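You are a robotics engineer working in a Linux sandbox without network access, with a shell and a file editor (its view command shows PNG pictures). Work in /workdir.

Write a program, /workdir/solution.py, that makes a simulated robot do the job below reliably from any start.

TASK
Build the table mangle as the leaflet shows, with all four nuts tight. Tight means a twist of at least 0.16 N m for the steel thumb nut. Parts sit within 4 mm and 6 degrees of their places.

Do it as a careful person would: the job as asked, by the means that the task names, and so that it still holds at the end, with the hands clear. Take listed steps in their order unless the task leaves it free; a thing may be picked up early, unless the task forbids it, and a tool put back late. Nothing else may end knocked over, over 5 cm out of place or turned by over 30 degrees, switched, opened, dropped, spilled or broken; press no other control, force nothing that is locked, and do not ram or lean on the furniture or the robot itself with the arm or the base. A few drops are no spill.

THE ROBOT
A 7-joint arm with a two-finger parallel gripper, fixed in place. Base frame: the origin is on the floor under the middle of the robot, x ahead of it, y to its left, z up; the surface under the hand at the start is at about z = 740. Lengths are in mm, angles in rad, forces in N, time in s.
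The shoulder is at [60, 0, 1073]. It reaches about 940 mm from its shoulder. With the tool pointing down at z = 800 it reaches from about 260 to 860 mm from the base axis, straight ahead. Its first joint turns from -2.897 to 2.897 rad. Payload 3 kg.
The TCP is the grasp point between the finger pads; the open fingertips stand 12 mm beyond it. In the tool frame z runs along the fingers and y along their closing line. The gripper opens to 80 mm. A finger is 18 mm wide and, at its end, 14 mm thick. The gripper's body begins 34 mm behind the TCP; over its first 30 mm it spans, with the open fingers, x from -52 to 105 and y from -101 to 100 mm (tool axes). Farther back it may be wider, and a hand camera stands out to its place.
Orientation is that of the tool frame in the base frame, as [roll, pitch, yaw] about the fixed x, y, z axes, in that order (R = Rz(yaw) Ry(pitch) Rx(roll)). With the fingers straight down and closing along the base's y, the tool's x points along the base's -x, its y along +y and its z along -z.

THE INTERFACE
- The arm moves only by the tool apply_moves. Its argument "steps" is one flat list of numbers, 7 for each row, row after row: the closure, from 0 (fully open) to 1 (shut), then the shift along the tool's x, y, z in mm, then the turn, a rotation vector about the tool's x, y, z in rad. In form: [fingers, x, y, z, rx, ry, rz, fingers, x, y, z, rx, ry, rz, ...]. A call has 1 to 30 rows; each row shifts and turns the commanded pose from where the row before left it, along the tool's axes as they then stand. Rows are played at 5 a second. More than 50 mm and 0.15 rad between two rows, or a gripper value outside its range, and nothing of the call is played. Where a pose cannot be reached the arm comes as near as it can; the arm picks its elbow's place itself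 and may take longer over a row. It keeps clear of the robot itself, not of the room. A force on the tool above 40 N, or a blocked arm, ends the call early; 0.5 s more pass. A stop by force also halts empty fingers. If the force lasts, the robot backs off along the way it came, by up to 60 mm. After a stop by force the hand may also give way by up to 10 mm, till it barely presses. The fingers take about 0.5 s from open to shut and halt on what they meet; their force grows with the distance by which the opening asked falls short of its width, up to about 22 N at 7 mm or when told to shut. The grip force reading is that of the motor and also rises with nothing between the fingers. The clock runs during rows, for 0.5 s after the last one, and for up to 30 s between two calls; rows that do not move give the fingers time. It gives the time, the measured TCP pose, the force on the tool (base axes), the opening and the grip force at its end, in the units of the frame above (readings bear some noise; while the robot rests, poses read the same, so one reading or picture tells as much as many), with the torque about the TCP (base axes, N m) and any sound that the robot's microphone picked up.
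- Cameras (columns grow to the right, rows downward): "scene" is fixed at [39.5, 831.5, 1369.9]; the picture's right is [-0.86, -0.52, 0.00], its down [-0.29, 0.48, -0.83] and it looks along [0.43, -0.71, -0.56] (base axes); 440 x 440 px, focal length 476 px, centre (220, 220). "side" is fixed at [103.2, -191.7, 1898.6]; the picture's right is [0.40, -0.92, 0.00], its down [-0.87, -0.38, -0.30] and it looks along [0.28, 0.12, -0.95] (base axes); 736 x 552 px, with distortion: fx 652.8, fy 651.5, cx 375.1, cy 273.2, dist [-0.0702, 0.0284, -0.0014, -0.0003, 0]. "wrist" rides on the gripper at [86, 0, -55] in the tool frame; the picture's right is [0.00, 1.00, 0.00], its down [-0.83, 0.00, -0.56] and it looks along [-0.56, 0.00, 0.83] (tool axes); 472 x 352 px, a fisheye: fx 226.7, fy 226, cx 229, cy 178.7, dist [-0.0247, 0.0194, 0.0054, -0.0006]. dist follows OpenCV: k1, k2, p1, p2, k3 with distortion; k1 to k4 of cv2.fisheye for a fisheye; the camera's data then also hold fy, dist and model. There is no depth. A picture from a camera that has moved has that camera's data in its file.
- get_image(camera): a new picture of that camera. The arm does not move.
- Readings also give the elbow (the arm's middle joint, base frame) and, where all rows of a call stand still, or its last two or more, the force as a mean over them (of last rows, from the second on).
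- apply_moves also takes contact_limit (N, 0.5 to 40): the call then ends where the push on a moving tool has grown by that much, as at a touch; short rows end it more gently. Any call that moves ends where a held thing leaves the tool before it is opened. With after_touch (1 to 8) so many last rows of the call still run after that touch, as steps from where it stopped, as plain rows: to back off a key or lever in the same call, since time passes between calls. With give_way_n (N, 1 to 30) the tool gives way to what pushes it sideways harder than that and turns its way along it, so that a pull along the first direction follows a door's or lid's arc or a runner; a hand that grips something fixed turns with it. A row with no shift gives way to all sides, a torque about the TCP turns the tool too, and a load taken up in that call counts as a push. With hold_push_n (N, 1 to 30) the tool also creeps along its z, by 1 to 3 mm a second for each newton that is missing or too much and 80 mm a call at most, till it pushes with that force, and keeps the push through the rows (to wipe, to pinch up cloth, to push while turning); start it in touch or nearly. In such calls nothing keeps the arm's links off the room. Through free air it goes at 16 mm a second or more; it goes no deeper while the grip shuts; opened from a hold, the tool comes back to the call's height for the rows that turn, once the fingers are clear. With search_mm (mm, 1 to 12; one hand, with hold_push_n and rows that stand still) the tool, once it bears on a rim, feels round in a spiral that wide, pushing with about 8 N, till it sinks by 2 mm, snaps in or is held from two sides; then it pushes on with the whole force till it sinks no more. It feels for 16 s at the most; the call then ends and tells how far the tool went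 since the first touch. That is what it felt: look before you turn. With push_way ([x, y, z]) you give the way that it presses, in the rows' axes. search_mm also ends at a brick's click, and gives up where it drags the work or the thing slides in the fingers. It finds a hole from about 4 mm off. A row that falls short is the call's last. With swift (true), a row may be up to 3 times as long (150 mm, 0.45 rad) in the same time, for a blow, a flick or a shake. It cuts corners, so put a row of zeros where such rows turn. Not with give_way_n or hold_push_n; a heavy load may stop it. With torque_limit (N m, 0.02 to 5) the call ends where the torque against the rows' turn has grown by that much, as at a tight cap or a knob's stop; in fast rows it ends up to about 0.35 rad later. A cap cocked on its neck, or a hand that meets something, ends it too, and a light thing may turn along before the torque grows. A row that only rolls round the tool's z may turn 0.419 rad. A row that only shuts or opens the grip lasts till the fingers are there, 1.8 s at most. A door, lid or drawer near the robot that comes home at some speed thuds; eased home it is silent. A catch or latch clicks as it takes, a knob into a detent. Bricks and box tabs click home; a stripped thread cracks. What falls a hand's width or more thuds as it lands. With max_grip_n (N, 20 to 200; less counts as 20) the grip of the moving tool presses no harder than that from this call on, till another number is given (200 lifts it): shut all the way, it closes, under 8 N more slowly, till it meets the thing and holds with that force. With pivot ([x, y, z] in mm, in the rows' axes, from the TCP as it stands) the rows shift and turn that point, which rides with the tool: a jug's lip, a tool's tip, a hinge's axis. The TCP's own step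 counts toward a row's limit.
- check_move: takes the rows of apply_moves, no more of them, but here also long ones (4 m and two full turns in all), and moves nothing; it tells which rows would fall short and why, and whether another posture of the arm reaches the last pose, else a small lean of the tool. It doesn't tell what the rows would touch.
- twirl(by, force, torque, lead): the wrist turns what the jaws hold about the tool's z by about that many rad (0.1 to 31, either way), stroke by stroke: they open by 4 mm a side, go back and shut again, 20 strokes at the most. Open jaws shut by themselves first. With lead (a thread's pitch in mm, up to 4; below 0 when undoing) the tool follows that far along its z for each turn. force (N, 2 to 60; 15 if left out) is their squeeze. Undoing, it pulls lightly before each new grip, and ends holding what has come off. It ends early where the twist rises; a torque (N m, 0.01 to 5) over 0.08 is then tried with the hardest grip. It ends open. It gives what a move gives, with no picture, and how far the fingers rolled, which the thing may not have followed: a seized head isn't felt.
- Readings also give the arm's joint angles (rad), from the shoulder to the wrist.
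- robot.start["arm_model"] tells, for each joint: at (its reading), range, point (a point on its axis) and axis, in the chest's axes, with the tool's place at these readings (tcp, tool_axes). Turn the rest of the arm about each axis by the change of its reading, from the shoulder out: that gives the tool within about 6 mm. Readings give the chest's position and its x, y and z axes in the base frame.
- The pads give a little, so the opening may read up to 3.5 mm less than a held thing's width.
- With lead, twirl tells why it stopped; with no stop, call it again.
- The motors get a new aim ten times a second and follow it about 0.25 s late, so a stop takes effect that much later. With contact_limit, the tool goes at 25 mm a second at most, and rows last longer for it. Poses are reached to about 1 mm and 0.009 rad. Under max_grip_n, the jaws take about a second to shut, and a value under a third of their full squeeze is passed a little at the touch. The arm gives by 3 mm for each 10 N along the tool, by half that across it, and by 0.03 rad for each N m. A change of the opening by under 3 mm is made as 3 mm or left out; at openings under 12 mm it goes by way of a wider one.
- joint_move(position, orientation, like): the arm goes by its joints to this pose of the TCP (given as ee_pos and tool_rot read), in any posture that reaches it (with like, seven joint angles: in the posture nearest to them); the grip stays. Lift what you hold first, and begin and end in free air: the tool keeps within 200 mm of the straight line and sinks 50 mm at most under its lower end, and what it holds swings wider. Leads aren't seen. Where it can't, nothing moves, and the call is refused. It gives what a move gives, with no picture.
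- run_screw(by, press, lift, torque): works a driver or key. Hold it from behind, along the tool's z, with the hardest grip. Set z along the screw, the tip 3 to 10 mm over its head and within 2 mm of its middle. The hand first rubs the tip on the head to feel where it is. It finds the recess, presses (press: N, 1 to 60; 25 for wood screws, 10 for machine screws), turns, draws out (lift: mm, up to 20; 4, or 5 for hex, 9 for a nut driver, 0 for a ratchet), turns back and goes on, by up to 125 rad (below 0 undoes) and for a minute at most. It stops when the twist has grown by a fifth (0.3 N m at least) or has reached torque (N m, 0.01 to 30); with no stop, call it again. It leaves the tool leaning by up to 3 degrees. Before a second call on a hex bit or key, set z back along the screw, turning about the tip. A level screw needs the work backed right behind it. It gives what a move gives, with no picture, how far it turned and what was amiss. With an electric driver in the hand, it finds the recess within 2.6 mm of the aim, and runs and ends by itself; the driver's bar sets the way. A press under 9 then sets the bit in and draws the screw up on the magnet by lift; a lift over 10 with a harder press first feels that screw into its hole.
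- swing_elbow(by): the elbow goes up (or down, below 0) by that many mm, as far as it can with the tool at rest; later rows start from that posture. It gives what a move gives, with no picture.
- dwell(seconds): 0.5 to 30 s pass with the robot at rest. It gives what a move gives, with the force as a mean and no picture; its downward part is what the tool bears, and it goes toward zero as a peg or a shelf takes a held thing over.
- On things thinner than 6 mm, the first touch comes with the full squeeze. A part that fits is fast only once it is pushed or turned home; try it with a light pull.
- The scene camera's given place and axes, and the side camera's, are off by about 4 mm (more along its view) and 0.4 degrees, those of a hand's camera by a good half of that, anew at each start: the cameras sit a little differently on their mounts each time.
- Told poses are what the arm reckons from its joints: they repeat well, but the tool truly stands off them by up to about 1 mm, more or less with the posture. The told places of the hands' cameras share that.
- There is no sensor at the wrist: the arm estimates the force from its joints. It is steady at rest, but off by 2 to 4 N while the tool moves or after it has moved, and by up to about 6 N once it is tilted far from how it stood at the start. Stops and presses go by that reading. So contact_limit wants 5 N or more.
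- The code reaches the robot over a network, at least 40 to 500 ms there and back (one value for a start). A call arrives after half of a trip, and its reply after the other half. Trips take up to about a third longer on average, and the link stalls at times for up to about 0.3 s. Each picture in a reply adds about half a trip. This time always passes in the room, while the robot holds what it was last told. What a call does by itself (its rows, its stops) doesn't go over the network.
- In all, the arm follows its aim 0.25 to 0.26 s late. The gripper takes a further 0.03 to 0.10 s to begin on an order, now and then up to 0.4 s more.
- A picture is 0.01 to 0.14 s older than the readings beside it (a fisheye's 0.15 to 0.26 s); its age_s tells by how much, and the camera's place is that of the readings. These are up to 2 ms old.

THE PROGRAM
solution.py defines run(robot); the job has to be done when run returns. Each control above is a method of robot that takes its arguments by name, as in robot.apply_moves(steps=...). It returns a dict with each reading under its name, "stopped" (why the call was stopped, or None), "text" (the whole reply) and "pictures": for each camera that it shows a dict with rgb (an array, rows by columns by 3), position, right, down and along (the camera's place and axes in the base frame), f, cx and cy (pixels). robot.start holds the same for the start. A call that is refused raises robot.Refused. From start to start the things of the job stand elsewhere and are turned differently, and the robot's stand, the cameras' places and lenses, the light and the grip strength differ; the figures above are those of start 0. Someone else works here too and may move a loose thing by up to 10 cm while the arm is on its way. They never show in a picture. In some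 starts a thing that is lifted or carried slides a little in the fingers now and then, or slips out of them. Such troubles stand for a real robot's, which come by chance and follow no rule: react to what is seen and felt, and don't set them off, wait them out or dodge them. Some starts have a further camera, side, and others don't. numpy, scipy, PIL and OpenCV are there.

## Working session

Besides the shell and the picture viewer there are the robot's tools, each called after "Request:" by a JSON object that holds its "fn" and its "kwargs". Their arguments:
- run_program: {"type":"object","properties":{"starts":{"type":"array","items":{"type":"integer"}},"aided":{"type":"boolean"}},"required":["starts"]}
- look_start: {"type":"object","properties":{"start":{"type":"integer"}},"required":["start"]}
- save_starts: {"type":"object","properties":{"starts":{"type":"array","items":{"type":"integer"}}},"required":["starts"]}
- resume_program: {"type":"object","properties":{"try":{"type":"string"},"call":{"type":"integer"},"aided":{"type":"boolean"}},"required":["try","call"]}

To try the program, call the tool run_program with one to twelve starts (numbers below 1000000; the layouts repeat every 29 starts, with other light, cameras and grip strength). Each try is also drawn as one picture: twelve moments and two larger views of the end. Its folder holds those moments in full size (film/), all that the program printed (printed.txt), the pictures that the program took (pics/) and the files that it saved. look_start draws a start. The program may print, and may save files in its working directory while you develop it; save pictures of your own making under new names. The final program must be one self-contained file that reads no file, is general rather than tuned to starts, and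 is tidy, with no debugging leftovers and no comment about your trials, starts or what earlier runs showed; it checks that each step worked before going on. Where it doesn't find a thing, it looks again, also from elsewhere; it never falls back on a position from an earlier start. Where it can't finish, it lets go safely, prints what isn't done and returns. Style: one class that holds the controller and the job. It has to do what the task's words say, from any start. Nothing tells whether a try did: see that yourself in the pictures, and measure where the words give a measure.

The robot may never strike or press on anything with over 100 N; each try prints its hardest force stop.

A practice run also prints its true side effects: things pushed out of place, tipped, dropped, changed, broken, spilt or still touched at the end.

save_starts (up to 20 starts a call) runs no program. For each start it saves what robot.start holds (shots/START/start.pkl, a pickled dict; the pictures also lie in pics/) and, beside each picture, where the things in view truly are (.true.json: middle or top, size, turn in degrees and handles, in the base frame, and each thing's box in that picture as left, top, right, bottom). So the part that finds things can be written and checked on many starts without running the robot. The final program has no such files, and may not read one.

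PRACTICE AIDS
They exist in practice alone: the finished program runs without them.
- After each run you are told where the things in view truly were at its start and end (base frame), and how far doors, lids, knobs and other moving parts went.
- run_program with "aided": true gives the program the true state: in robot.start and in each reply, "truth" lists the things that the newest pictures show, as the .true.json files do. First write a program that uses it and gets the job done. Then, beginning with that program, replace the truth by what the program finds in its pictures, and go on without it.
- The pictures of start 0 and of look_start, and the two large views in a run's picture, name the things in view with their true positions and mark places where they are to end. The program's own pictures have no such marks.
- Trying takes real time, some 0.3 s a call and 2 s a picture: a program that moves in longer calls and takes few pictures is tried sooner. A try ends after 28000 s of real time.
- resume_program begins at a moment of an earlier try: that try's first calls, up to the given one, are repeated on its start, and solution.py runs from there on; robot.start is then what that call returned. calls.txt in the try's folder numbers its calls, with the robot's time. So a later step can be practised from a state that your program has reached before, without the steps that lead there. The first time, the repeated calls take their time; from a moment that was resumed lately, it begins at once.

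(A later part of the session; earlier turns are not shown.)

```bash
cd /workdir; cat dev/src/c_vision.py dev/src/d_detect.py
```

```text
# ---------------------------------------------------------------- pictures

def camera_pose(picture):
    u, _, vt = np.linalg.svd(np.array([picture["right"], picture["down"], picture["along"]], float).T)
    return pose(picture["position"], u @ vt)


def make_view(picture, hand=None):
    """A picture with its camera. `told` is the camera's pose as told, `pose` the best knowledge of it."""
    told = camera_pose(picture)
    return Record(rgb=cv2.GaussianBlur(picture["rgb"].astype(np.float32), (0, 0), 0.6), told=told, pose=told, hand=hand,
                  focal=np.array([picture["f"], picture.get("fy", picture["f"])]), fisheye=picture.get("model") == "fisheye",
                  centre=np.array([picture["cx"], picture["cy"]]), dist=np.array(picture.get("dist", [0] * 4), float))


def project(view, points, camera=None):
    """Pixels of points; those outside the lens's field land far outside the picture."""
    q = moved(inv(view.pose if camera is None else camera), points)
    off = np.hypot(q[..., 0], q[..., 1]) + 1e-9
    angle = np.arctan2(off, q[..., 2])
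    if view.fisheye:
        radius = angle * np.polyval([*view.dist[::-1], 1], np.minimum(angle, 1.3) ** 2)
    else:
        radius = np.tan(np.minimum(angle, 1.4))
    return q[..., :2] * (radius / off)[..., None] * view.focal + view.centre


def rays(view, pixels):
    m = (np.asarray(pixels, float) - view.centre) / view.focal
    radius = np.linalg.norm(m, axis=-1, keepdims=True) + 1e-9
    angle = radius if view.fisheye else np.arctan(radius)
    for _ in range(4 if view.fisheye else 0):
        angle = radius / np.polyval([*view.dist[::-1], 1], angle ** 2)
    return np.concatenate([m / radius * np.sin(angle), np.cos(angle)], -1) @ view.pose[:3, :3].T


def on_level(view, pixels, z):
    """Where the rays of pixels meet a level plane."""
    way, eye = rays(view, pixels), view.pose[:3, 3]
    return eye + way * ((z - eye[2]) / np.minimum(way[..., 2], -1e-3))[..., None]


def in_frame(view, pixels, border=3):
    ok = ((pixels > border) & (pixels < np.array(view.rgb.shape[1::-1]) - 1 - border)).all(-1)
    return ok & (np.linalg.norm((pixels - view.centre) / view.focal, axis=-1) < 1.0)


def sample(image, pixels):
    grid = np.asarray(pixels, np.float32)
    values = cv2.remap(image, grid.reshape(len(grid), -1, 2), None, cv2.INTER_LINEAR, borderMode=cv2.BORDER_REPLICATE)
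    return values.reshape(grid.shape[:-1] + image.shape[2:])


def visible_edges(shape, T, view, others):
    """The edge points of a shape at T that the view shows, in the shape's frame, with their normals in the picture."""
    rows, eye = shape.edges, moved(inv(T), view.pose[:3, 3])
    core, tangent, a, b, radius = rows[:, :3], rows[:, 3:6], rows[:, 6:9], rows[:, 9:12], rows[:, 14]
    distance = np.linalg.norm(eye - core, axis=1)
    to_eye = (eye - core) / distance[:, None]
    facing = np.c_[(a * to_eye).sum(1), (b * to_eye).sum(1)]
    flank = ~a.any(1)
    outline = flank | ((facing > 0).sum(1) == 1)
    out = unit(np.cross(tangent, to_eye))
    out *= np.where(flank | ((out * (a + b)).sum(1) > 0), 1, -1)[:, None]
    across = eye - core - ((eye - core) * tangent).sum(1, keepdims=True) * tangent
    graze = np.minimum(radius / (np.linalg.norm(across, axis=1) + 1e-9), 0.9)[:, None]
    points = core + radius[:, None] * (out * np.sqrt(1 - graze ** 2) + unit(across) * graze)
    face_width = np.where(facing > 0, facing * rows[:, 12:14] * (view.focal[0] / distance)[:, None], 99).min(1)
    weight = np.where(outline | (a == b).all(1), 1.0, 0.5) * np.where(face_width < 2.5, 0.3, 1)
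    world = moved(T, points)
    pixels = project(view, world)
    step = project(view, moved(T, points + 0.5 * tangent)) - pixels
    keep = np.flatnonzero((outline | (facing > 0).all(1) & (radius == 0)) & in_frame(view, pixels))
    keep = keep[~hidden(shape.solids, eye, points[keep] + 1.5 * to_eye[keep], -0.3)]
    cover = [s for s in (others, view.hand) if s is not None]
    if cover:
        keep = keep[~hidden(joined(cover), view.pose[:3, 3], moved(T, points[keep] + 3 * to_eye[keep]), 0.7)]
    weight *= np.minimum(np.linalg.norm(step, axis=1) * 2 / (view.focal[0] / distance), 1)
    return Record(view=view, points=points[keep], pixels=pixels[keep], weight=weight[keep], outline=outline[keep],
                  normal=unit(step[keep, ::-1] * (1, -1)))


def edge_profiles(seen, reach):
    """The contrast across each edge point, at half pixel steps from -reach to reach, between 0 and 1."""
    offsets = np.arange(-reach - 0.5, reach + 1, 0.5)
    line = seen.pixels[:, None] + offsets[:, None] * seen.normal[:, None]
    sideways = seen.normal[:, None, ::-1] * (1, -1)
    colour = sum(sample(seen.view.rgb, line + k * sideways) for k in (-1, 0, 1)) / 3
    contrast = np.linalg.norm(colour[:, 2:] - colour[:, :-2], axis=2) / (cv2.blur(colour.mean(2), (15, 1))[:, 1:-1] + 30)
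    return offsets[1:-1], contrast / (contrast + 0.08)


def nearest_edges(seen, reach):
    """For each edge point, the offset of the best edge near it and that edge's strength."""
    offsets, strength = edge_profiles(seen, np.ceil(reach))
    left, mid, right = strength[:, :-2], strength[:, 1:-1], strength[:, 2:]
    merit = np.where((mid >= left) & (mid > right), mid * np.exp(-0.5 * (offsets[1:-1] / reach) ** 2), 0)
    row, best = np.arange(len(mid)), merit.argmax(1)
    left, mid, right = left[row, best], mid[row, best], right[row, best]
    offset = offsets[1:-1][best] + 0.25 * (right - left) / np.maximum(2 * mid - left - right, 1e-6)
    found = merit[row, best] > 0
    return np.where(found, offset, 0), np.where(found, np.clip((mid - 0.25) / 0.35, 0, 1), 0)


def fit(shape, start, views, spread, axes=np.eye(3), others=None, search=0, mount=None):
    """Lays a shape's edges on those of the pictures.

    `spread` is how far the pose may be off: shifts along and turns about `axes`. With `search`, poses that lie up to
    that many pixels away are tried first. With `mount`, the cameras' common correction is fitted as well.
    Returns the pose, the share of its edges that were found, their number, and the correction."""
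    spread = np.r_[spread, np.zeros(6) if mount is None else (2.5, 2.5, 2.5, 0.005, 0.005, 0.005)]
    free = np.flatnonzero(spread)

    def state(values):
        step = np.zeros(12)
        step[free] = values * spread[free]
        T = pose(start[:3, 3] + axes @ step[:3], rot(axes @ step[3:6]) @ start[:3, :3])
        return T, None if mount is None else nudged(mount, step[6:])

    def offsets(values, sights):
        T, correction = state(values)
        cameras = [None if mount is None else s.view.told @ correction for s in sights]
        return np.concatenate([((project(s.view, moved(T, s.points), c) - s.pixels) * s.normal).sum(1)
                               for s, c in zip(sights, cameras)])

    def look(values):
        T, correction = state(values)
        for view in views if mount is not None else ():
            view.pose = view.told @ correction
        sights = [s for s in (visible_edges(shape, T, view, others) for view in views) if len(s.points)]
        if sum(len(s.points) for s in sights) < 10:
            return None, None, None
        slope = np.array([offsets(values + 0.01 * e, sights) for e in np.eye(len(free))]).T / 0.01
        return sights, slope, np.concatenate([s.weight for s in sights])

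    values, draws = np.zeros(len(free)), np.random.default_rng(0)
    lost = Record(pose=start, score=0.0, count=0, mount=mount)
    for width in (1.0, 0.35) if search else ():
        sights, slope, weight = look(values)
        if sights is None:
            return lost
        strength = np.concatenate([edge_profiles(s, search)[1] for s in sights])
        strength = cv2.GaussianBlur(np.pad(strength ** 2, ((0, 0), (2, 2))), (5, 1), 1.0)
        trials = np.r_[[0 * values], draws.normal(0, width, (400 * len(free), len(free)))]
        column = np.clip(np.rint(2 * (trials @ slope.T + search) + 2).astype(int), 0, strength.shape[1] - 1)
        merit = strength[np.arange(len(weight)), column] @ weight / weight.sum()
        values = values + trials[np.argmax(merit - 0.004 * ((values + trials) ** 2).sum(1))]
    for reach in (3.0, 2.0, 1.5, 1.5):
        sights, slope, weight = look(values)
        if sights is None:
            return lost
        offset, strength = np.concatenate([nearest_edges(s, reach) for s in sights], axis=1)
        step = np.zeros(len(free))
        for tolerance in (reach, reach / 2, reach / 3):
            trust = weight * strength / (1 + ((offset - slope @ step) / tolerance) ** 2) ** 2
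            step = np.linalg.solve(slope.T * trust @ slope + np.eye(len(free)), slope.T @ (trust * offset) - values)
        values = values + step
    agree = strength * np.exp(-0.5 * ((offset - slope @ step) / 0.8) ** 2)
    T, correction = state(values)
    for view in views if mount is not None else ():
        view.pose = view.told @ correction
    return Record(pose=T, score=agree @ weight / weight.sum(), count=weight.sum(), mount=correction)


# ---------------------------------------------------------------- finding things

REAL = 0.8  # the least merit of a part that counts as seen


def tints(rgb):
    """Red and blue against green, and the brightness, all as logarithms."""
    r, g, b = np.moveaxis(np.log(rgb + 6), -1, 0)
    return np.stack([r - g, b - g, g], -1)


def is_green(view):
    red, blue, _ = np.moveaxis(tints(view.rgb), -1, 0)
    return (red + blue < -0.42) & (red < -0.2) & (blue < -0.08)


def search_patch(views, masks, size, lay, seeds):
    """Finds a rectangle that the masks show. It is laid by `lay` at an (x, y, heading) near one of the seeds."""
    grid = np.array(list(itertools.product(np.linspace(-1, 1, 9), repeat=2)))
    inner, border = grid * (np.array(size) / 2 - 8), grid[np.abs(grid).max(1) == 1] * (np.array(size) / 2 + 12)
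    points = moved(lay, np.pad(np.r_[inner, border], ((0, 0), (0, 1))))
    sign = np.r_[np.full(len(inner), 1 / len(inner)), np.full(len(border), -0.7 / len(border))]
    draws = np.random.default_rng(0)
    for width in (40, 20, 10, 5, 2):
        world = points @ np.swapaxes(rot(np.outer(seeds[:, 2], Z)), 1, 2) + (seeds * (1, 1, 0))[:, None]
        pixels = [project(view, world) for view in views]
        merit = sum(sample(mask.astype(np.float32), p) * in_frame(view, p) for view, mask, p in zip(views, masks, pixels)) @ sign
        best = seeds[np.argsort(-merit)[:12]]
        seeds = np.r_[best, np.repeat(best, 40, 0) + draws.normal(0, width, (40 * len(best), 3)) * (1, 1, 0.005)]
    return pose((*best[0, :2], TABLE), rot(Z * best[0, 2])), merit.max()


def find_base(views):
    """Roughly where the green base stands, its pegs toward the robot, or None."""
    masks, draws = [is_green(view) for view in views], np.random.default_rng(0)
    points = np.concatenate([on_level(view, np.argwhere(mask)[:, ::-1], TABLE + PLATE) for view, mask in zip(views, masks)])
    points = points[np.abs(np.linalg.norm((points - SHOULDER)[:, :2], axis=1) - 550) < 350]
    if len(points) < 100:
        return None
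    seeds = np.c_[draws.choice(points, 2000)[:, :2], draws.uniform(0, np.pi, 2000)]
    T, merit = search_patch(views, masks, (124, 300), pose((0, 0, TABLE + PLATE)), seeds)
    T = T @ HALF_TURNS[int(T[:3, 0] @ (T[:3, 3] - SHOULDER) < 0)]
    return T @ pose((14, 0, 0)) if merit > 0.4 else None


def fit_mount(base, mount, views):
    """Fits the base and the camera's mount together, from several starts lest the fit catch on wrong edges."""
    best, draws = Record(pose=base, mount=mount, score=-1), np.random.default_rng(0)
    for scatter in (0, 0, 3, 3, 3, 3, 3, 3, 3, 3):
        noise = draws.normal(0, scatter, (2, 3))
        result = fit(SHAPES["base"], shifted(best.pose, noise[0] * (1, 1, 0)), views, (3, 3, 0.5, 0, 0, 0.01), search=6,
                     mount=best.mount @ pose(noise[1]))
        if result.score > best.score + 0.01:
            best = result
    return best


def find_leaflet(views, base):
    """The pose of the leaflet, which stands behind the base, or None."""
    draws = np.random.default_rng(0)
    points = moved(base, draws.uniform((80, -400, 0), (400, 400, 0), (1500, 3)))
    seeds = np.c_[points[:, :2], heading(base) + draws.uniform(-0.6, 0.6, 1500)]
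    lay = pose((0, 0, TABLE), LEAFLET_LEAN) @ pose((LEAFLET[0] / 2, 0, 0))
    T, _ = search_patch(views, [view.colours["paper"] for view in views], LEAFLET, lay, seeds)
    result = fit(SHAPES["leaflet"], T, views, (10, 10, 0, 0, 0, 0.03), search=12)
    return result if result.score > 0.4 else None


def covered(view, solids, grow):
    """The pixels whose rays meet any of the solids."""
    height, width = view.rgb.shape[:2]
    eye, ways = view.pose[:3, 3], view.fan @ view.pose[:3, :3].T
    distance = np.linalg.norm(solids.centre - eye, axis=1)
    cone = np.arcsin(np.minimum((np.linalg.norm(solids.half, axis=1) + 2 * grow) / distance, 1))
    mask = (ways @ unit(solids.centre - eye).T > np.where(cone < 1.5, np.cos(cone), -1)).any(2)
    mask[mask] = hidden(solids, eye, eye + 2000 * ways[mask], grow)
    return cv2.resize(mask.astype(np.uint8), (width, height), interpolation=cv2.INTER_NEAREST) > 0


def sort_colours(view, base):
    """Adds to the view a mask for each colour, judged against the table top round each pixel."""
    height, width = view.rgb.shape[:2]
    grid = np.stack(np.meshgrid(np.arange(width), np.arange(height)), -1)
    view.fan = rays(view, grid[::2, ::2] + 0.5) @ view.pose[:3, :3]
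    view.open = in_frame(view, grid, 1) & (view.hand is None or ~covered(view, view.hand, 1.5))
    ground = moved(inv(base), on_level(view, grid, TABLE))
    tint = tints(view.rgb)
    greyish = view.open & (np.abs(tint[..., :2] - (-0.1, 0.02)) < (0.16, 0.17)).all(2) & (tint[..., 2] > 4)
    near = greyish & (np.abs(ground[..., :2]) < (230, 600)).all(2)
    usual = np.median(tint[near if near.sum() > 500 else view.open], 0)
    table = usual
    for size in (20, 8):
        like = (view.open & (np.abs(tint - table) < (0.06, 0.08, 0.45)).all(2)).astype(np.float32)[..., None]
        sums = cv2.GaussianBlur(np.concatenate([tint * like, like], 2)[::4, ::4], (0, 0), size / 2)
        sums = cv2.resize(sums, (width, height))
        table = (sums[..., :3] + 0.02 * table) / (sums[..., 3:] + 0.02)
    red, blue, light = np.moveaxis(tint - table, -1, 0)
    warm = red - blue
    view.colours = {name: mask & view.open for name, mask in {
        "table": (np.abs(red) < 0.07) & (np.abs(blue) < 0.1) & (light > -0.6) & (light < 0.2),
        "red": (red > 0.45) & (blue > -0.45),
        "blue": (blue - red > 0.4) & (blue > 0.15),
        "green": (red + blue < -0.35) & (red < -0.17) & (blue < -0.08),
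        "yellow": (blue < -0.34) & (red > 0.08) & (red < 0.62),
        "black": (light < -0.72) & (red > -0.13) & (red < 0.3) & (np.abs(blue) < 0.25),
        "cream": (warm > 0.15) & (blue > -0.45) & (red > 0.02) & (red < 0.3) & (light > -0.55),
        "paper": (red > 0.02) & (red < 0.3) & (blue > -0.3) & (light > 0.1),
    }.items()}
    view.colours["wood"] = view.colours["yellow"] | view.colours["cream"]
    view.colours["steel"] = view.open & ~np.any([view.colours[c] for c in ("table", "red", "blue", "green", "yellow")], 0)
    top = cv2.morphologyEx(view.colours["table"].astype(np.uint8), cv2.MORPH_OPEN, np.ones((9, 9)))
    if top.any():
        cv2.fillConvexPoly(top, cv2.convexHull(cv2.findNonZero(top)), 1)
    view.over_table, view.shades = (top > 0) | (np.abs(ground[..., :2]) < (130, 200)).all(2), {}
    return view


def solids_of(things):
    return joined([solids_at(SHAPES[thing.kind].solids, thing.pose) for thing in things])


def evidence(view, colour, known):
    """+1 where the view shows the colour and no known thing accounts for it, -1 where it shows open ground, else 0."""
    shown, blank = view.colours[colour], ~view.open
    for thing in known:
        key = thing.kind, thing.pose.tobytes()
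        if key not in view.shades:
            view.shades[key] = covered(view, solids_of([thing]), 6 if thing.kind == "leaflet" else 2)
        alike = thing.kind in ("leaflet", "crank roller") or thing.kind != "base" and colour in (
            SHAPES[thing.kind].colour, "steel", "cream", "black", "wood", "yellow")
        blank = blank | view.shades[key] & (alike | ~shown)
    return np.where(blank, 0, np.where(shown, 1, -1)).astype(np.float32)


def outline_match(shape, poses, views, images, margin=3.0):
    """For each pose: how well its outline bounds the evidence, from -2 to 1, and how many whole views that rests on."""
    total, sighted = np.zeros((2, len(poses)))
    body = shape.body @ np.swapaxes(poses[:, :3, :3], 1, 2) + poses[:, None, :3, 3]
    if shape is SHAPES["thumb nut"]:  # only what faces up differs from the table that it mirrors
        body[..., 2] = np.maximum(body[..., 2], (poses[:, 2, 3] + np.outer(poses[:, 2, 2], shape.body[:, 2]).max(1))[:, None])
    for view, image in zip(views, images):
        which = np.flatnonzero(np.linalg.norm((project(view, poses[:, :3, 3]) - view.centre) / view.focal, axis=1) < 1.15)
        if not len(which):
            continue
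        corners = body[which] - view.pose[:3, 3]
        sight = unit(corners.mean(1))
        right = unit(np.cross(view.pose[:3, 1], sight))
        flat = corners @ np.stack([right, np.cross(sight, right), sight], -1)
        outermost = np.argmax(flat[..., :2] / np.maximum(flat[..., 2:], 1) @ ring(12)[:, :2].T, axis=1)
        polygon = np.take_along_axis(corners, outermost[..., None], 1)
        side = np.roll(polygon, -1, 1) - polygon
        out = np.cross(side, sight[:, None])
        length = np.linalg.norm(out, axis=2)[..., None]
        points = (polygon + view.pose[:3, 3])[:, :, None] + side[:, :, None] * np.array([[0.17], [0.5], [0.83]])
        inner, outer = (project(view, points + depth * unit(out)[:, :, None]) for depth in (-margin, margin))
        inner, outer = (sample(image, p) * in_frame(view, p, 0) for p in (inner, outer))
        share = length / (3 * length.sum(1, keepdims=True) + 1e-9)
        total[which] += (share * (inner - np.maximum(outer, 0))).sum((1, 2))
        sighted[which] += (share * np.abs(inner)).sum((1, 2))
    return total / (sighted + 0.15), sighted


def laid(rest, steps):
    """A resting pose shifted and turned by each of the steps."""
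    poses = np.tile(rest, (len(steps), 1, 1))
    poses[:, :3, :3] = rot(steps[:, 3:] * Z) @ rot(steps[:, 3:] * (1, 1, 0)) @ rest[:3, :3]
    poses[:, :3, 3] += steps[:, :3]
    return poses


def ranked(shape, rest, steps, views, images, coarseness):
    """The steps in the order of how well they lay the shape on the evidence."""
    match, sighted = outline_match(shape, laid(rest, steps), views, images, 3 + coarseness * 0.55 * (shape.half[1] - 3))
    return steps[np.argsort(-match * (1 - 0.5 / (1 + sighted)))]


def guess_pose(shape, rest, views, images, spot, tumbled):
    """The pose near a spot whose outline best bounds the evidence. A tumbled part may lie higher up and aslant."""
    draws, (length, width, _) = np.random.default_rng(0), shape.half
    spread = np.array([0.2 * length + 2, 0.3 * width + 2, 8 * tumbled, 0.3 * tumbled, 0.3 * tumbled, 0.6 * width / length])
    steps = np.tile(spot + (0, 0, 12 * tumbled, 0, 0, 0), (600 if tumbled else 160, 1))
    steps[::2, 5] = draws.uniform(0, 2 * np.pi, len(steps) // 2)
    for coarseness in np.geomspace(1.2, 0.15, 9 if tumbled else 6):
        noise = draws.normal(0, coarseness, steps.shape) * spread
        noise[:, :3] = np.einsum("nij,nj->ni", rot(steps[:, 3:] * Z), noise[:, :3])
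        best = ranked(shape, rest, np.r_[steps[::10], steps + noise], views, images, min(coarseness, 1))[:8]
        steps = np.repeat(best, 30 if tumbled else 10, 0)
    return laid(rest, best)[0]


def likely_spots(shape, views, images):
    """Distinct places on the table, with headings, where the evidence suggests the shape; the likeliest first."""
    draws, seeds = np.random.default_rng(0), []
    for view, image in zip(views, images):
        fresh = cv2.erode(((image > 0) & view.over_table).astype(np.uint8), np.ones((2, 2)))
        _, labels, stats, _ = cv2.connectedComponentsWithStats(fresh)
        for label in np.flatnonzero(stats[1:, cv2.CC_STAT_AREA] >= 8) + 1:
            points = on_level(view, draws.choice(np.argwhere(labels == label), 100)[:, ::-1], shape.rests[0][2, 3])
            distance = np.median(np.linalg.norm(points - view.pose[:3, 3], axis=1))
            area = stats[label, cv2.CC_STAT_AREA] * (distance / view.focal[0]) ** 2
            if distance < 650 and area > 0.4 * shape.half[0] * shape.half[1]:
                x, y = np.linalg.eigh(np.cov(points[:, :2].T))[1][:, 1]
                turns = np.arctan2(y, x) + draws.normal(0, 1, 100) * np.resize((0.1, 2), 100)
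                slide = draws.uniform(-1, 1, 100) * (shape.half[0] - shape.half[1]) * np.resize((0.2, 0.8, 0.8), 100)
                points = np.where(np.resize((True, False, False), (100, 1)), points.mean(0), points)
                seeds += list(np.c_[points[:, :2] + slide[:, None] * np.c_[np.cos(turns), np.sin(turns)], np.zeros((100, 3)), turns])
    spots = ranked(shape, shape.rests[0], draws.permutation(seeds)[:4000], views, images, 1) if seeds else []
    while len(spots):
        yield spots[0]
        spots = spots[np.linalg.norm(spots[:, :2] - spots[0, :2], axis=1) > 0.4 * shape.half[0] + 12]


def best_views(shape, T, views, others, count=4):
    """The views that show most of a shape, and show it largest."""
    worth = [visible_edges(shape, T, view, others).weight.sum() / np.linalg.norm(view.pose[:3, 3] - T[:3, 3]) for view in views]
    return [views[i] for i in np.argsort(worth)[::-1][:count] if worth[i] > 0]


def refine(kind, T, views, known, tumbled=False):
    """Fits a loose part's edges near T. The result's merit is near 1 for a real part and lower for a false one."""
    shape, others = SHAPES[kind], solids_of(known)
    lean = 0.06 if tumbled else 0.01 * (shape.form == "roller")
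    spread = (3, 3, 2 if lean else 0.5, lean, lean, 2.5 / shape.half[0])
    chosen = best_views(shape, T, views, others)
    result = fit(shape, T, chosen, spread, others=others, search=5)
    fits = [result] + [fit(shape, result.pose @ turn, chosen, spread, others=others) for turn in shape.lookalikes]
    result = max(fits, key=lambda one: one.count * (one.score - 0.35) + 2 * (one is result))
    match = outline_match(shape, result.pose[None], views, [evidence(view, shape.colour, known) for view in views])[0][0]
    core = moved(result.pose, np.r_[[0 * Z], 0.6 * shape.hull])
    buried = inside(solids_of([thing for thing in known if thing.kind != "drip pan"]), core).any()
    result.merit = result.score * result.count / (result.count + 15) + 0.5 * match - buried
    result.tumbled = tumbled
    return result


def identify(kind, spot, views, known, images, tumbled):
    """The best fit of a part near a spot among the ways it may lie, or None. A tie goes to the upright one."""
    shape, fits = SHAPES[kind], []
    for rest in shape.rests:
        T = guess_pose(shape, rest, views, images, spot, tumbled)
        if outline_match(shape, T[None], views, images)[0][0] > 0.3:
            fits += [refine(kind, pose(T[:3, 3], rot(Z * turn) @ T[:3, :3]), views, known, tumbled)
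                     for turn in (0, np.pi)[:1 + (kind == "crank roller")]]
    return max(fits, key=lambda result: result.merit + 0.08 * (result.pose[2, 2] > 0.9), default=None)


def find_part(kind, views, known, tumbled=False):
    """The likeliest part of this kind that the views show besides the known things, the base first among them, or None."""
    images = [evidence(view, SHAPES[kind].colour, known) for view in views]
    best, base = Record(merit=REAL, pose=None), solids_of(known[:1])
    spots = (spot for spot in likely_spots(SHAPES[kind], views, images)
             if tumbled or not inside(base, np.array([[*spot[:2], TABLE + PLATE / 2]]))[0])
    for spot in itertools.islice(spots, 8):
        result = identify(kind, spot, views, known, images, tumbled)
        if result is not None and result.merit > best.merit:
            best = result
        if best.merit > REAL + 0.25:
            break
    return None if best.pose is None else best
```

```bash
cd /workdir; cat dev/src/e_arm.py dev/src/f_grips.py
```

```text
# ---------------------------------------------------------------- the arm's reach

SHOULDER = np.array([60.0, 0.0, 1073.0])
UPPER_ARM, FOREARM, FOREARM_KINK = 326.6, 392.8, 12.1 * DEG
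WRIST_BACK, WRIST_SIDE = 207.0, 88.0
MAST_BEARING = 108 * DEG  # farther round to the left, the arm comes near the robot's mast
STRETCH, ROLL = (218.0, 714.0), (-3.60, 2.03)
FOREARM_SOLIDS = bundle([box((-380, 50), (-55, 55), (-55, 55)), box((-200, 40), (55, 125), (-42, 42))])


def posture(poses):
    """For tool poses: the distance from shoulder to wrist, about where the last joint stands, and the forearm's poses.

    The more the tool is in line with the forearm, the less sure is the side on which the wrist will stand, so the
    forearm is given as expected and swung either way."""
    poses = np.asarray(poses).reshape(-1, 4, 4)
    along, back = poses[:, :3, 2], poses[:, :3, 3] - WRIST_BACK * poses[:, :3, 2] - SHOULDER
    outward = unit(back * (1, 1, 0))

    def square(v, axis=along):
        return v - (v * axis).sum(1, keepdims=True) * axis

    side = unit(square(outward))
    for _ in range(3):
        wrist = back - WRIST_SIDE * side
        stretch = np.linalg.norm(wrist, axis=1)
        bend = np.arccos(np.clip((FOREARM ** 2 + stretch ** 2 - UPPER_ARM ** 2) / (2 * FOREARM * stretch), -1, 1))
        slope = (np.arcsin(wrist[:, 2] / stretch) - bend - FOREARM_KINK)[:, None]
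        forearm = unit(wrist * (1, 1, 0)) * np.cos(slope) + Z * np.sin(slope)
        side = unit(square(forearm) * np.sign((forearm * side).sum(1, keepdims=True)) + 0.2 * square(outward))
    roll = np.arctan2((side * poses[:, :3, 1]).sum(1), -(side * poses[:, :3, 0]).sum(1))
    doubt = 0.22 / np.maximum(np.linalg.norm(square(forearm), axis=1, keepdims=True), 0.16)
    frames = np.tile(np.eye(4), (3, len(poses), 1, 1))
    for frame, swing in zip(frames, (0, doubt, -doubt)):
        swung = side * np.cos(swing) + np.cross(along, side) * np.sin(swing)
        left = unit(square(np.cross(swung, along), forearm))
        frame[:, :3] = np.stack([forearm, left, np.cross(forearm, left), back - WRIST_SIDE * swung + SHOULDER], -1)
    return stretch, wrap(roll - np.mean(ROLL)) + np.mean(ROLL), frames.reshape(-1, 4, 4)


def spare_reach(poses):
    """How far, roughly in mm, each pose lies inside the arm's reach; below 0 it is out of reach."""
    stretch, roll, _ = posture(poses)
    return np.min([stretch - STRETCH[0], STRETCH[1] - stretch, 200 * (roll - ROLL[0]), 200 * (ROLL[1] - roll)], axis=0)


def headroom(solids, poses):
    """For each pose, the height of the solids' lowest point over the table."""
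    up = poses[:, 2, :3]
    depth = np.abs(np.einsum("pj,sjk->psk", up, solids.R) * solids.half)
    depth = np.where(solids.round, np.hypot(depth[..., 0], depth[..., 1]), depth[..., 0] + depth[..., 1]) + depth[..., 2]
    return np.min(up @ solids.centre.T - depth, 1) + poses[:, 2, 3] - TABLE


def room_at(poses, mover, obstacles):
    """For each tool pose, the least room that the mover and the forearm have."""
    forearm = posture(poses)[2]
    arm = np.minimum(clearance(FOREARM_SOLIDS, forearm, obstacles), headroom(FOREARM_SOLIDS, forearm))
    return np.minimum(clearance(mover, poses, obstacles), arm.reshape(3, -1).min(0))


def to_polar(T):
    """Bearing and radius from the shoulder, height, the tool's spin from the bearing, and its lean."""
    x, y, _ = T[:3, 3] - SHOULDER
    bearing = np.arctan2(y, x)
    lean = unit(np.cross(-Z, T[:3, 2])) * np.arccos(np.clip(-T[2, 2], -1, 1))
    middle = np.pi - posture(T)[1][0]
    spin = wrap(heading(rot(-lean) @ T[:3, :3]) - bearing - middle) + middle
    return np.r_[bearing, np.hypot(x, y), T[2, 3], spin, (rot(-Z * bearing) @ lean)[:2]]


def from_polar(values):
    values = np.atleast_2d(values)
    bearing, radius, z, spin = values.T[:4]
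    poses = np.tile(np.eye(4), (len(values), 1, 1))
    poses[:, :3, :3] = rot(np.outer(bearing, Z)) @ rot(np.c_[values[:, 4:], 0 * z]) @ pointing_down(spin[:, None])
    poses[:, :3, 3] = np.c_[SHOULDER[0] + radius * np.cos(bearing), radius * np.sin(bearing), z]
    return poses


def line(start, goal, stride, turn=0.12):
    """Evenly spaced poses from just after the start to the goal."""
    distance, angle = gap_between(start, goal)
    count = int(max(1, np.ceil(distance / stride), np.ceil(angle / turn)))
    return [between(start, goal, share) for share in np.arange(1, count + 1) / count]


def cheapest_path(cost, lengths, start, goal):
    """The cheapest way between two cells of a grid of costs whose cells have these lengths, or None."""
    index = np.arange(cost.size).reshape(cost.shape)
    froms, tos, weights = [], [], []
    for step in itertools.product((0, 1), (-1, 0, 1), (-1, 0, 1)):
        here = tuple(slice(max(0, -d), n - max(0, d)) for d, n in zip(step, cost.shape))
        there = tuple(slice(max(0, d), n - max(0, -d)) for d, n in zip(step, cost.shape))
        weight = (cost[here] + cost[there]) * (np.linalg.norm(np.multiply(step, lengths)) + 1e-6)
        open_ = np.isfinite(weight)
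        froms.append(index[here][open_])
        tos.append(index[there][open_])
        weights.append(weight[open_])
    graph = csr_matrix((np.concatenate(weights), (np.concatenate(froms), np.concatenate(tos))), (cost.size,) * 2)
    before = csgraph.dijkstra(graph, indices=index[start], return_predecessors=True)[1]
    path = [index[goal]]
    while path[-1] != index[start]:
        if before[path[-1]] < 0:
            return None
        path.append(before[path[-1]])
    return path[::-1]


def plan_route(start, goal, mover, obstacles, laden):
    """Poses that take the tool round the obstacles. A laden hand stays low, so that a slip would do little harm."""
    a, b = to_polar(start), to_polar(goal)
    b[0] = a[0] + wrap(b[0] - a[0])
    change = b - a
    across = np.hypot(change[0] * max(a[1], b[1]), change[1])
    count = int(max(across / 25, abs(change[2]) / 25, abs(change[3]) / 0.13, np.linalg.norm(change[4:]) / 0.1)) + 1
    rises, swerves = np.arange(-16, 22) * 15.0, np.arange(-4, 5) * 25.0
    ends = (0, 16, 4), (count, 16, 4)
    share = np.linspace(0, 1, count + 1)[:, None]
    for turning in (share, np.minimum(2 * share, 1), np.maximum(2 * share - 1, 0)):
        grid = np.zeros((count + 1, len(rises), len(swerves), 6))
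        grid += np.c_[a[:3] + share * change[:3], a[3:] + turning * change[3:]][:, None, None]
        grid[..., 2] += rises[:, None]
        grid[..., 1] += swerves
        cells = grid.reshape(-1, 6)
        poses = from_polar(cells)
        spare = spare_reach(poses)
        room = np.full(len(poses), -1.0)
        lowest = headroom(mover, poses)
        usable = (spare >= min(0, *spare_reach([start, goal])) - 0.1) & (lowest > -3) & (cells[:, 2] < max(1080, a[2], b[2]) + 1)
        room[usable] = room_at(poses[usable], mover, obstacles)
        cost = (1 + 0.4 * (30 - room) + 0.5 * np.maximum(0, (30 if laden else 60) - lowest) + 0.2 * np.maximum(0, 15 - spare)
                + np.maximum(lowest, 0) / (40 if laden else 600)).reshape(grid.shape[:3])
        room, usable = room.reshape(cost.shape), usable.reshape(cost.shape)
        allowed = usable & (room >= 12)
        for i, level, middle in ends:
            allowed[i, level:, middle] |= usable[i, level:, middle] & (room[i, level:, middle] >= room[i, level, middle] - 0.5)
        path = cheapest_path(np.where(allowed, cost, np.inf), (max(across / count, 10), 15, 25), *ends)
        if path is not None:
            points = cells[path]
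            points[1:-1] = (points[:-2] + 2 * points[1:-1] + points[2:]) / 4
            return list(from_polar(points[1:]))
    return None


def paced(start, poses, stride, turn=0.14):
    """The way through the poses, cut into rows of about the given stride and turn."""
    fine = [start]
    for T in poses:
        fine += line(fine[-1], T, stride / 4, turn / 4)
    rows = [start]
    for T, following in zip(fine[1:], fine[2:]):
        distance, angle = gap_between(rows[-1], following)
        if distance > stride or angle > turn:
            rows.append(T)
    return rows[1:] + [fine[-1]]


def vantages(point, distance, obstacles, spin=np.pi):
    """Tool poses from which the hand's camera has the point in mid view; steep looks with a spin near this one first."""
    x, y, _ = point - SHOULDER
    leans = np.array([(0, 0), (0, 15), (0, -15), (0, 30), (0, -30), (15, 0), (-15, 0)]) * DEG
    values = np.array([(np.arctan2(y, x), 0, 0, turn, *lean) for turn in np.arange(90, 361, 30) * DEG for lean in leans])
    poses = from_polar(values)
    sight = poses[:, :3, :3] @ unit((-0.42, 0, 1))
    poses[:, :3, 3] = point - distance * sight - poses[:, :3, :3] @ LENS[:3, 3]
    cost = np.arccos(-sight[:, 2]) + 0.4 * np.linalg.norm(values[:, 4:], axis=1) + 0.3 * np.abs(values[:, 3] - spin)
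    good = (spare_reach(poses) > 15) & (room_at(poses, hand(80), obstacles) > 20) & (headroom(hand(80), poses) > 60)
    return [poses[i] for i in np.argsort(cost) if good[i]]


# ---------------------------------------------------------------- grips

HOVER = 60.0  # the hand comes in straight along its fingers from this far
SKIM = 1.6  # the fingertips stay this far over what a part lies on
LEANS = (0, 15, -15, 27, -27, 37, -37, 46, -46, 60, -60)
TURNED_OVER = pose(R=rot(X * np.pi))
HALF_TURNS = [pose(), pose(R=rot(Z * np.pi))]


def backed(T, by):
    return T @ pose((0, 0, -by))


def righted(shape, T, up=Z):
    """The same part at the same place, its frame chosen as upright as its symmetry allows."""
    if shape.form == "roller":
        y = unit(np.cross(up, T[:3, 0]))
        return pose(T[:3, 3], np.c_[T[:3, 0], y, np.cross(T[:3, 0], y)])
    return T @ TURNED_OVER if shape.either_way_up and T[:3, 2] @ up < 0 else T


def building_grips(shape, T):
    """The grips with which a part lying at T can be built in."""
    if T[2, 2] < 0.97:
        return []
    turns = [(half, 0) for half in HALF_TURNS]
    if shape.form == "collar":
        turns = [(pose(R=rot(Z * angle)), 0) for angle in np.arange(0, 360, 15) * DEG]
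    elif shape.form == "roller":
        turns = [(half @ pose(R=rot(X * roll * DEG)), abs(roll) / 8) for half in HALF_TURNS for roll in (0, -12, 12, -24, 24)]
    elif shape.half[0] > 50:
        turns = [(half @ pose(X * along), along / 8) for half in HALF_TURNS for along in (0, 18, 36)]
    return [Record(tool=T @ turn @ pose(shape.grip, pointing_down(0)), width=2 * shape.half[1], cost=cost)
            for turn, cost in turns]


def closing_lines(shape, T):
    """The directions across which the fingers can take a part, with its widths there."""
    axes = T[:3, :3].T
    if shape.form == "roller":
        return [(rot(axes[0] * roll * DEG) @ axes[1], 2 * shape.half[1]) for roll in (0, -20, 20)]
    if shape.form == "collar":
        across = [axes.T @ out for out in ring(16)[:8]] if abs(axes[2, 2]) > 0.9 else [unit(np.cross(Z, axes[2]))]
        lines = [(way, 2 * shape.half[0]) for way in across] + [(axes[2], 2 * shape.half[2])]
    else:
        lines = [(way, 2 * half) for way, half in zip(axes, shape.half) if half < 39]
    return [(way, width) for way, width in lines if abs(way[2]) < 0.6]


def other_grips(shape, T):
    """Grips that only serve to move a part: leaning ones, off-centre ones, shallow ones and those by the ends."""
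    hull = moved(T, shape.hull) - T[:3, 3]
    floor, grips = max(0, headroom(shape.solids, T[None])[0]) * (shape.form != "roller"), []
    for (way, width), side in itertools.product(closing_lines(shape, T), SIDES):
        y = side * way
        x = unit(np.cross(Z, y))
        up, length = np.cross(y, x), np.abs(T[:3, :3].T @ x) @ shape.half
        top = 0 if shape.form == "roller" else np.max(hull @ up)
        for lean, along in itertools.product(LEANS, (0, 0.35, -0.35, 0.65, -0.65) if length > 30 else (0,)):
            tool = pose(T[:3, 3] + along * length * x + max(top - 14, 0) * up, np.c_[x, y, -up] @ rot(Y * lean * DEG))
            tips = headroom(fingers(round(width)), tool[None])[0]
            rises = [max(0, floor + SKIM - tips, SKIM - headroom(hand(80), tool[None])[0])]
            highest = T[2, 3] - TABLE + top * up[2] - 7 - tips
            if shape.form == "bar" and (abs(along) > 0.5 or width > 70) and highest > rises[0] + 4:
                rises.append(highest)
            cost = abs(lean) / 10 + abs(along) * length / 15 + 3 * (width > 70) + 8 * abs(y[2])
            grips += [Record(tool=shifted(tool, Z * rise), width=width, cost=cost + rise / 5)
                      for rise in rises if rise <= max(highest, 0) + 1e-6]
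    return grips


def approach_room(tools, opening, obstacles):
    """For each tool pose, the least room and the least spare reach on the straight way in."""
    poses = np.concatenate([backed(tools, by) for by in (2.5, 15, 30, 45, HOVER)])
    spare = spare_reach(poses).reshape(5, -1).min(0)
    return room_at(poses, hand(opening), obstacles).reshape(5, -1).min(0), spare


def usable_grips(grips, obstacles, least_room=2.5):
    """Those grips that the arm can get to, each with the opening to come in with; the best first."""
    usable = []
    for width in {grip.width for grip in grips}:
        left = [grip for grip in grips if grip.width == width]
        for gap in (7, 3.5):
            opening = round(min(width + 2 * gap, 80))
            room, spare = approach_room(np.array([grip.tool for grip in left]), opening, obstacles) if left else ([], [])
            for grip, r, s in zip(left, room, spare):
                if r >= least_room and s > 4:
                    roll = abs(posture(grip.tool)[1][0] + 0.4)
                    cost = grip.cost + 0.6 * max(0, 9 - r) + 0.15 * max(0, 20 - s) + 0.4 * roll + (gap < 5)
                    usable.append(Record(**{**vars(grip), "cost": cost}, opening=opening))
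            left = [grip for grip, r, s in zip(left, room, spare) if r < 8 and s > 4]
    return sorted(usable, key=lambda grip: grip.cost)


def turns_to_upright(shape, T):
    """How many quarter turns a part lying roughly like T is from upright."""
    up = righted(shape, T)[2, 2]
    return 0 if up > 0.75 else 1 if up > -0.75 else 2


def on_table(shape, R):
    """The pose over the origin in which a part with this orientation touches the table."""
    T = pose(R=R)
    return shifted(T, -Z * headroom(shape.solids, T[None])[0])


def ways_to_lay(shape, in_hand):
    """Poses, above the origin, in which the hand can lay down a part that it holds; the best first.

    Each comes with the pose in which the part comes to rest, and with its cost. A part that cannot be turned far
    enough is let go aslant, to tip the rest of the way."""
    way, options = in_hand[1, :3], []
    if shape.form == "roller":
        in_hand = righted(shape, in_hand, -Z)
        ups = [Z]
    elif shape.form == "collar" and abs(way[2]) < 0.3:
        ups = [sign * axis for axis in (Z, unit(np.cross(Z, way))) for sign in SIDES]
    else:
        ups = [sign * axis for axis in np.eye(3) for sign in SIDES if abs(axis @ way) < 0.3]
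    for up, short in itertools.product(ups, (0, 9, -9, 18, -18)):
        y = unit(in_hand[1, :3] - (in_hand[1, :3] @ up) * up)
        level = np.array([np.cross(y, up), y, up])
        T = on_table(shape, rot(Y * short * DEG) @ level)
        tool = T @ inv(in_hand)
        lean = np.arccos(np.clip(-tool[2, 2], -1, 1)) / DEG
        if lean < 62 and (short == 0 or lean > 20):
            fall = max(0, SKIM - 0.5 - headroom(hand(40), tool[None])[0])
            turns = turns_to_upright(shape, T)
            options += [Record(pose=shifted(T, Z * fall), rest=on_table(shape, level), turns=turns,
                               cost=100 * turns + abs(short) / 3 + fall + lean / 10)] * int(fall < 7)
    return sorted(options, key=lambda option: option.cost)


def onward_grips(shape, T):
    """The grips that bring a part lying at T a step nearer to being built in."""
    turns = turns_to_upright(shape, T)
    if not turns:
        return building_grips(shape, T)
    return [grip for grip in other_grips(shape, T) if any(lay.turns < turns for lay in ways_to_lay(shape, inv(grip.tool) @ T))]


def free_places(shape, lay, in_hand, opening, spots, outline, obstacles, later):
    """Poses at the spots, within an outline, where the hand can lay a part down and take it up again among `later` solids."""
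    spins = np.array([pose(R=rot(Z * turn)) for turn in np.arange(0, 360, 30) * DEG])
    overhang = (shape.hull @ np.swapaxes((spins @ lay.pose)[:, :2, :3], 1, 2) @ outline[:, :2].T).max(1) + outline[:, 2]
    onward = onward_grips(shape, lay.rest)
    margin = 22 if np.allclose(lay.pose[:3, :3], lay.rest[:3, :3]) else 30
    for spot in spots if onward else ():
        moves = pose((*spot, 0)) @ spins[(overhang + outline[:, :2] @ spot < 0).all(1)]
        moves = moves[clearance(shape.solids, moves @ lay.pose, obstacles) >= margin]
        if len(moves):
            tools = moves @ lay.pose @ inv(in_hand)
            room, spare = approach_room(tools, opening, obstacles)
            for i in np.argsort(np.abs(posture(tools)[1] + 0.4)):
                if room[i] > 8 and spare[i] > 15 and usable_grips(
                        [Record(**{**vars(grip), "tool": moves[i] @ grip.tool}) for grip in onward], later, 8):
                    yield moves[i] @ lay.pose


def seat_for(shape, seat, in_hand):
    """The part's pose on its seat, turned by its symmetry to suit the hand that holds it."""
    choices = [seat @ half for half in HALF_TURNS[:1 if shape is SHAPES["crank roller"] else 2]]
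    if shape.form == "collar":
        choices = [seat @ half @ pose(R=rot(Z * heading(inv(in_hand))).T) for half in HALF_TURNS]
    return min(choices, key=lambda T: abs(posture(T @ inv(in_hand))[1][0] + 0.4))
```

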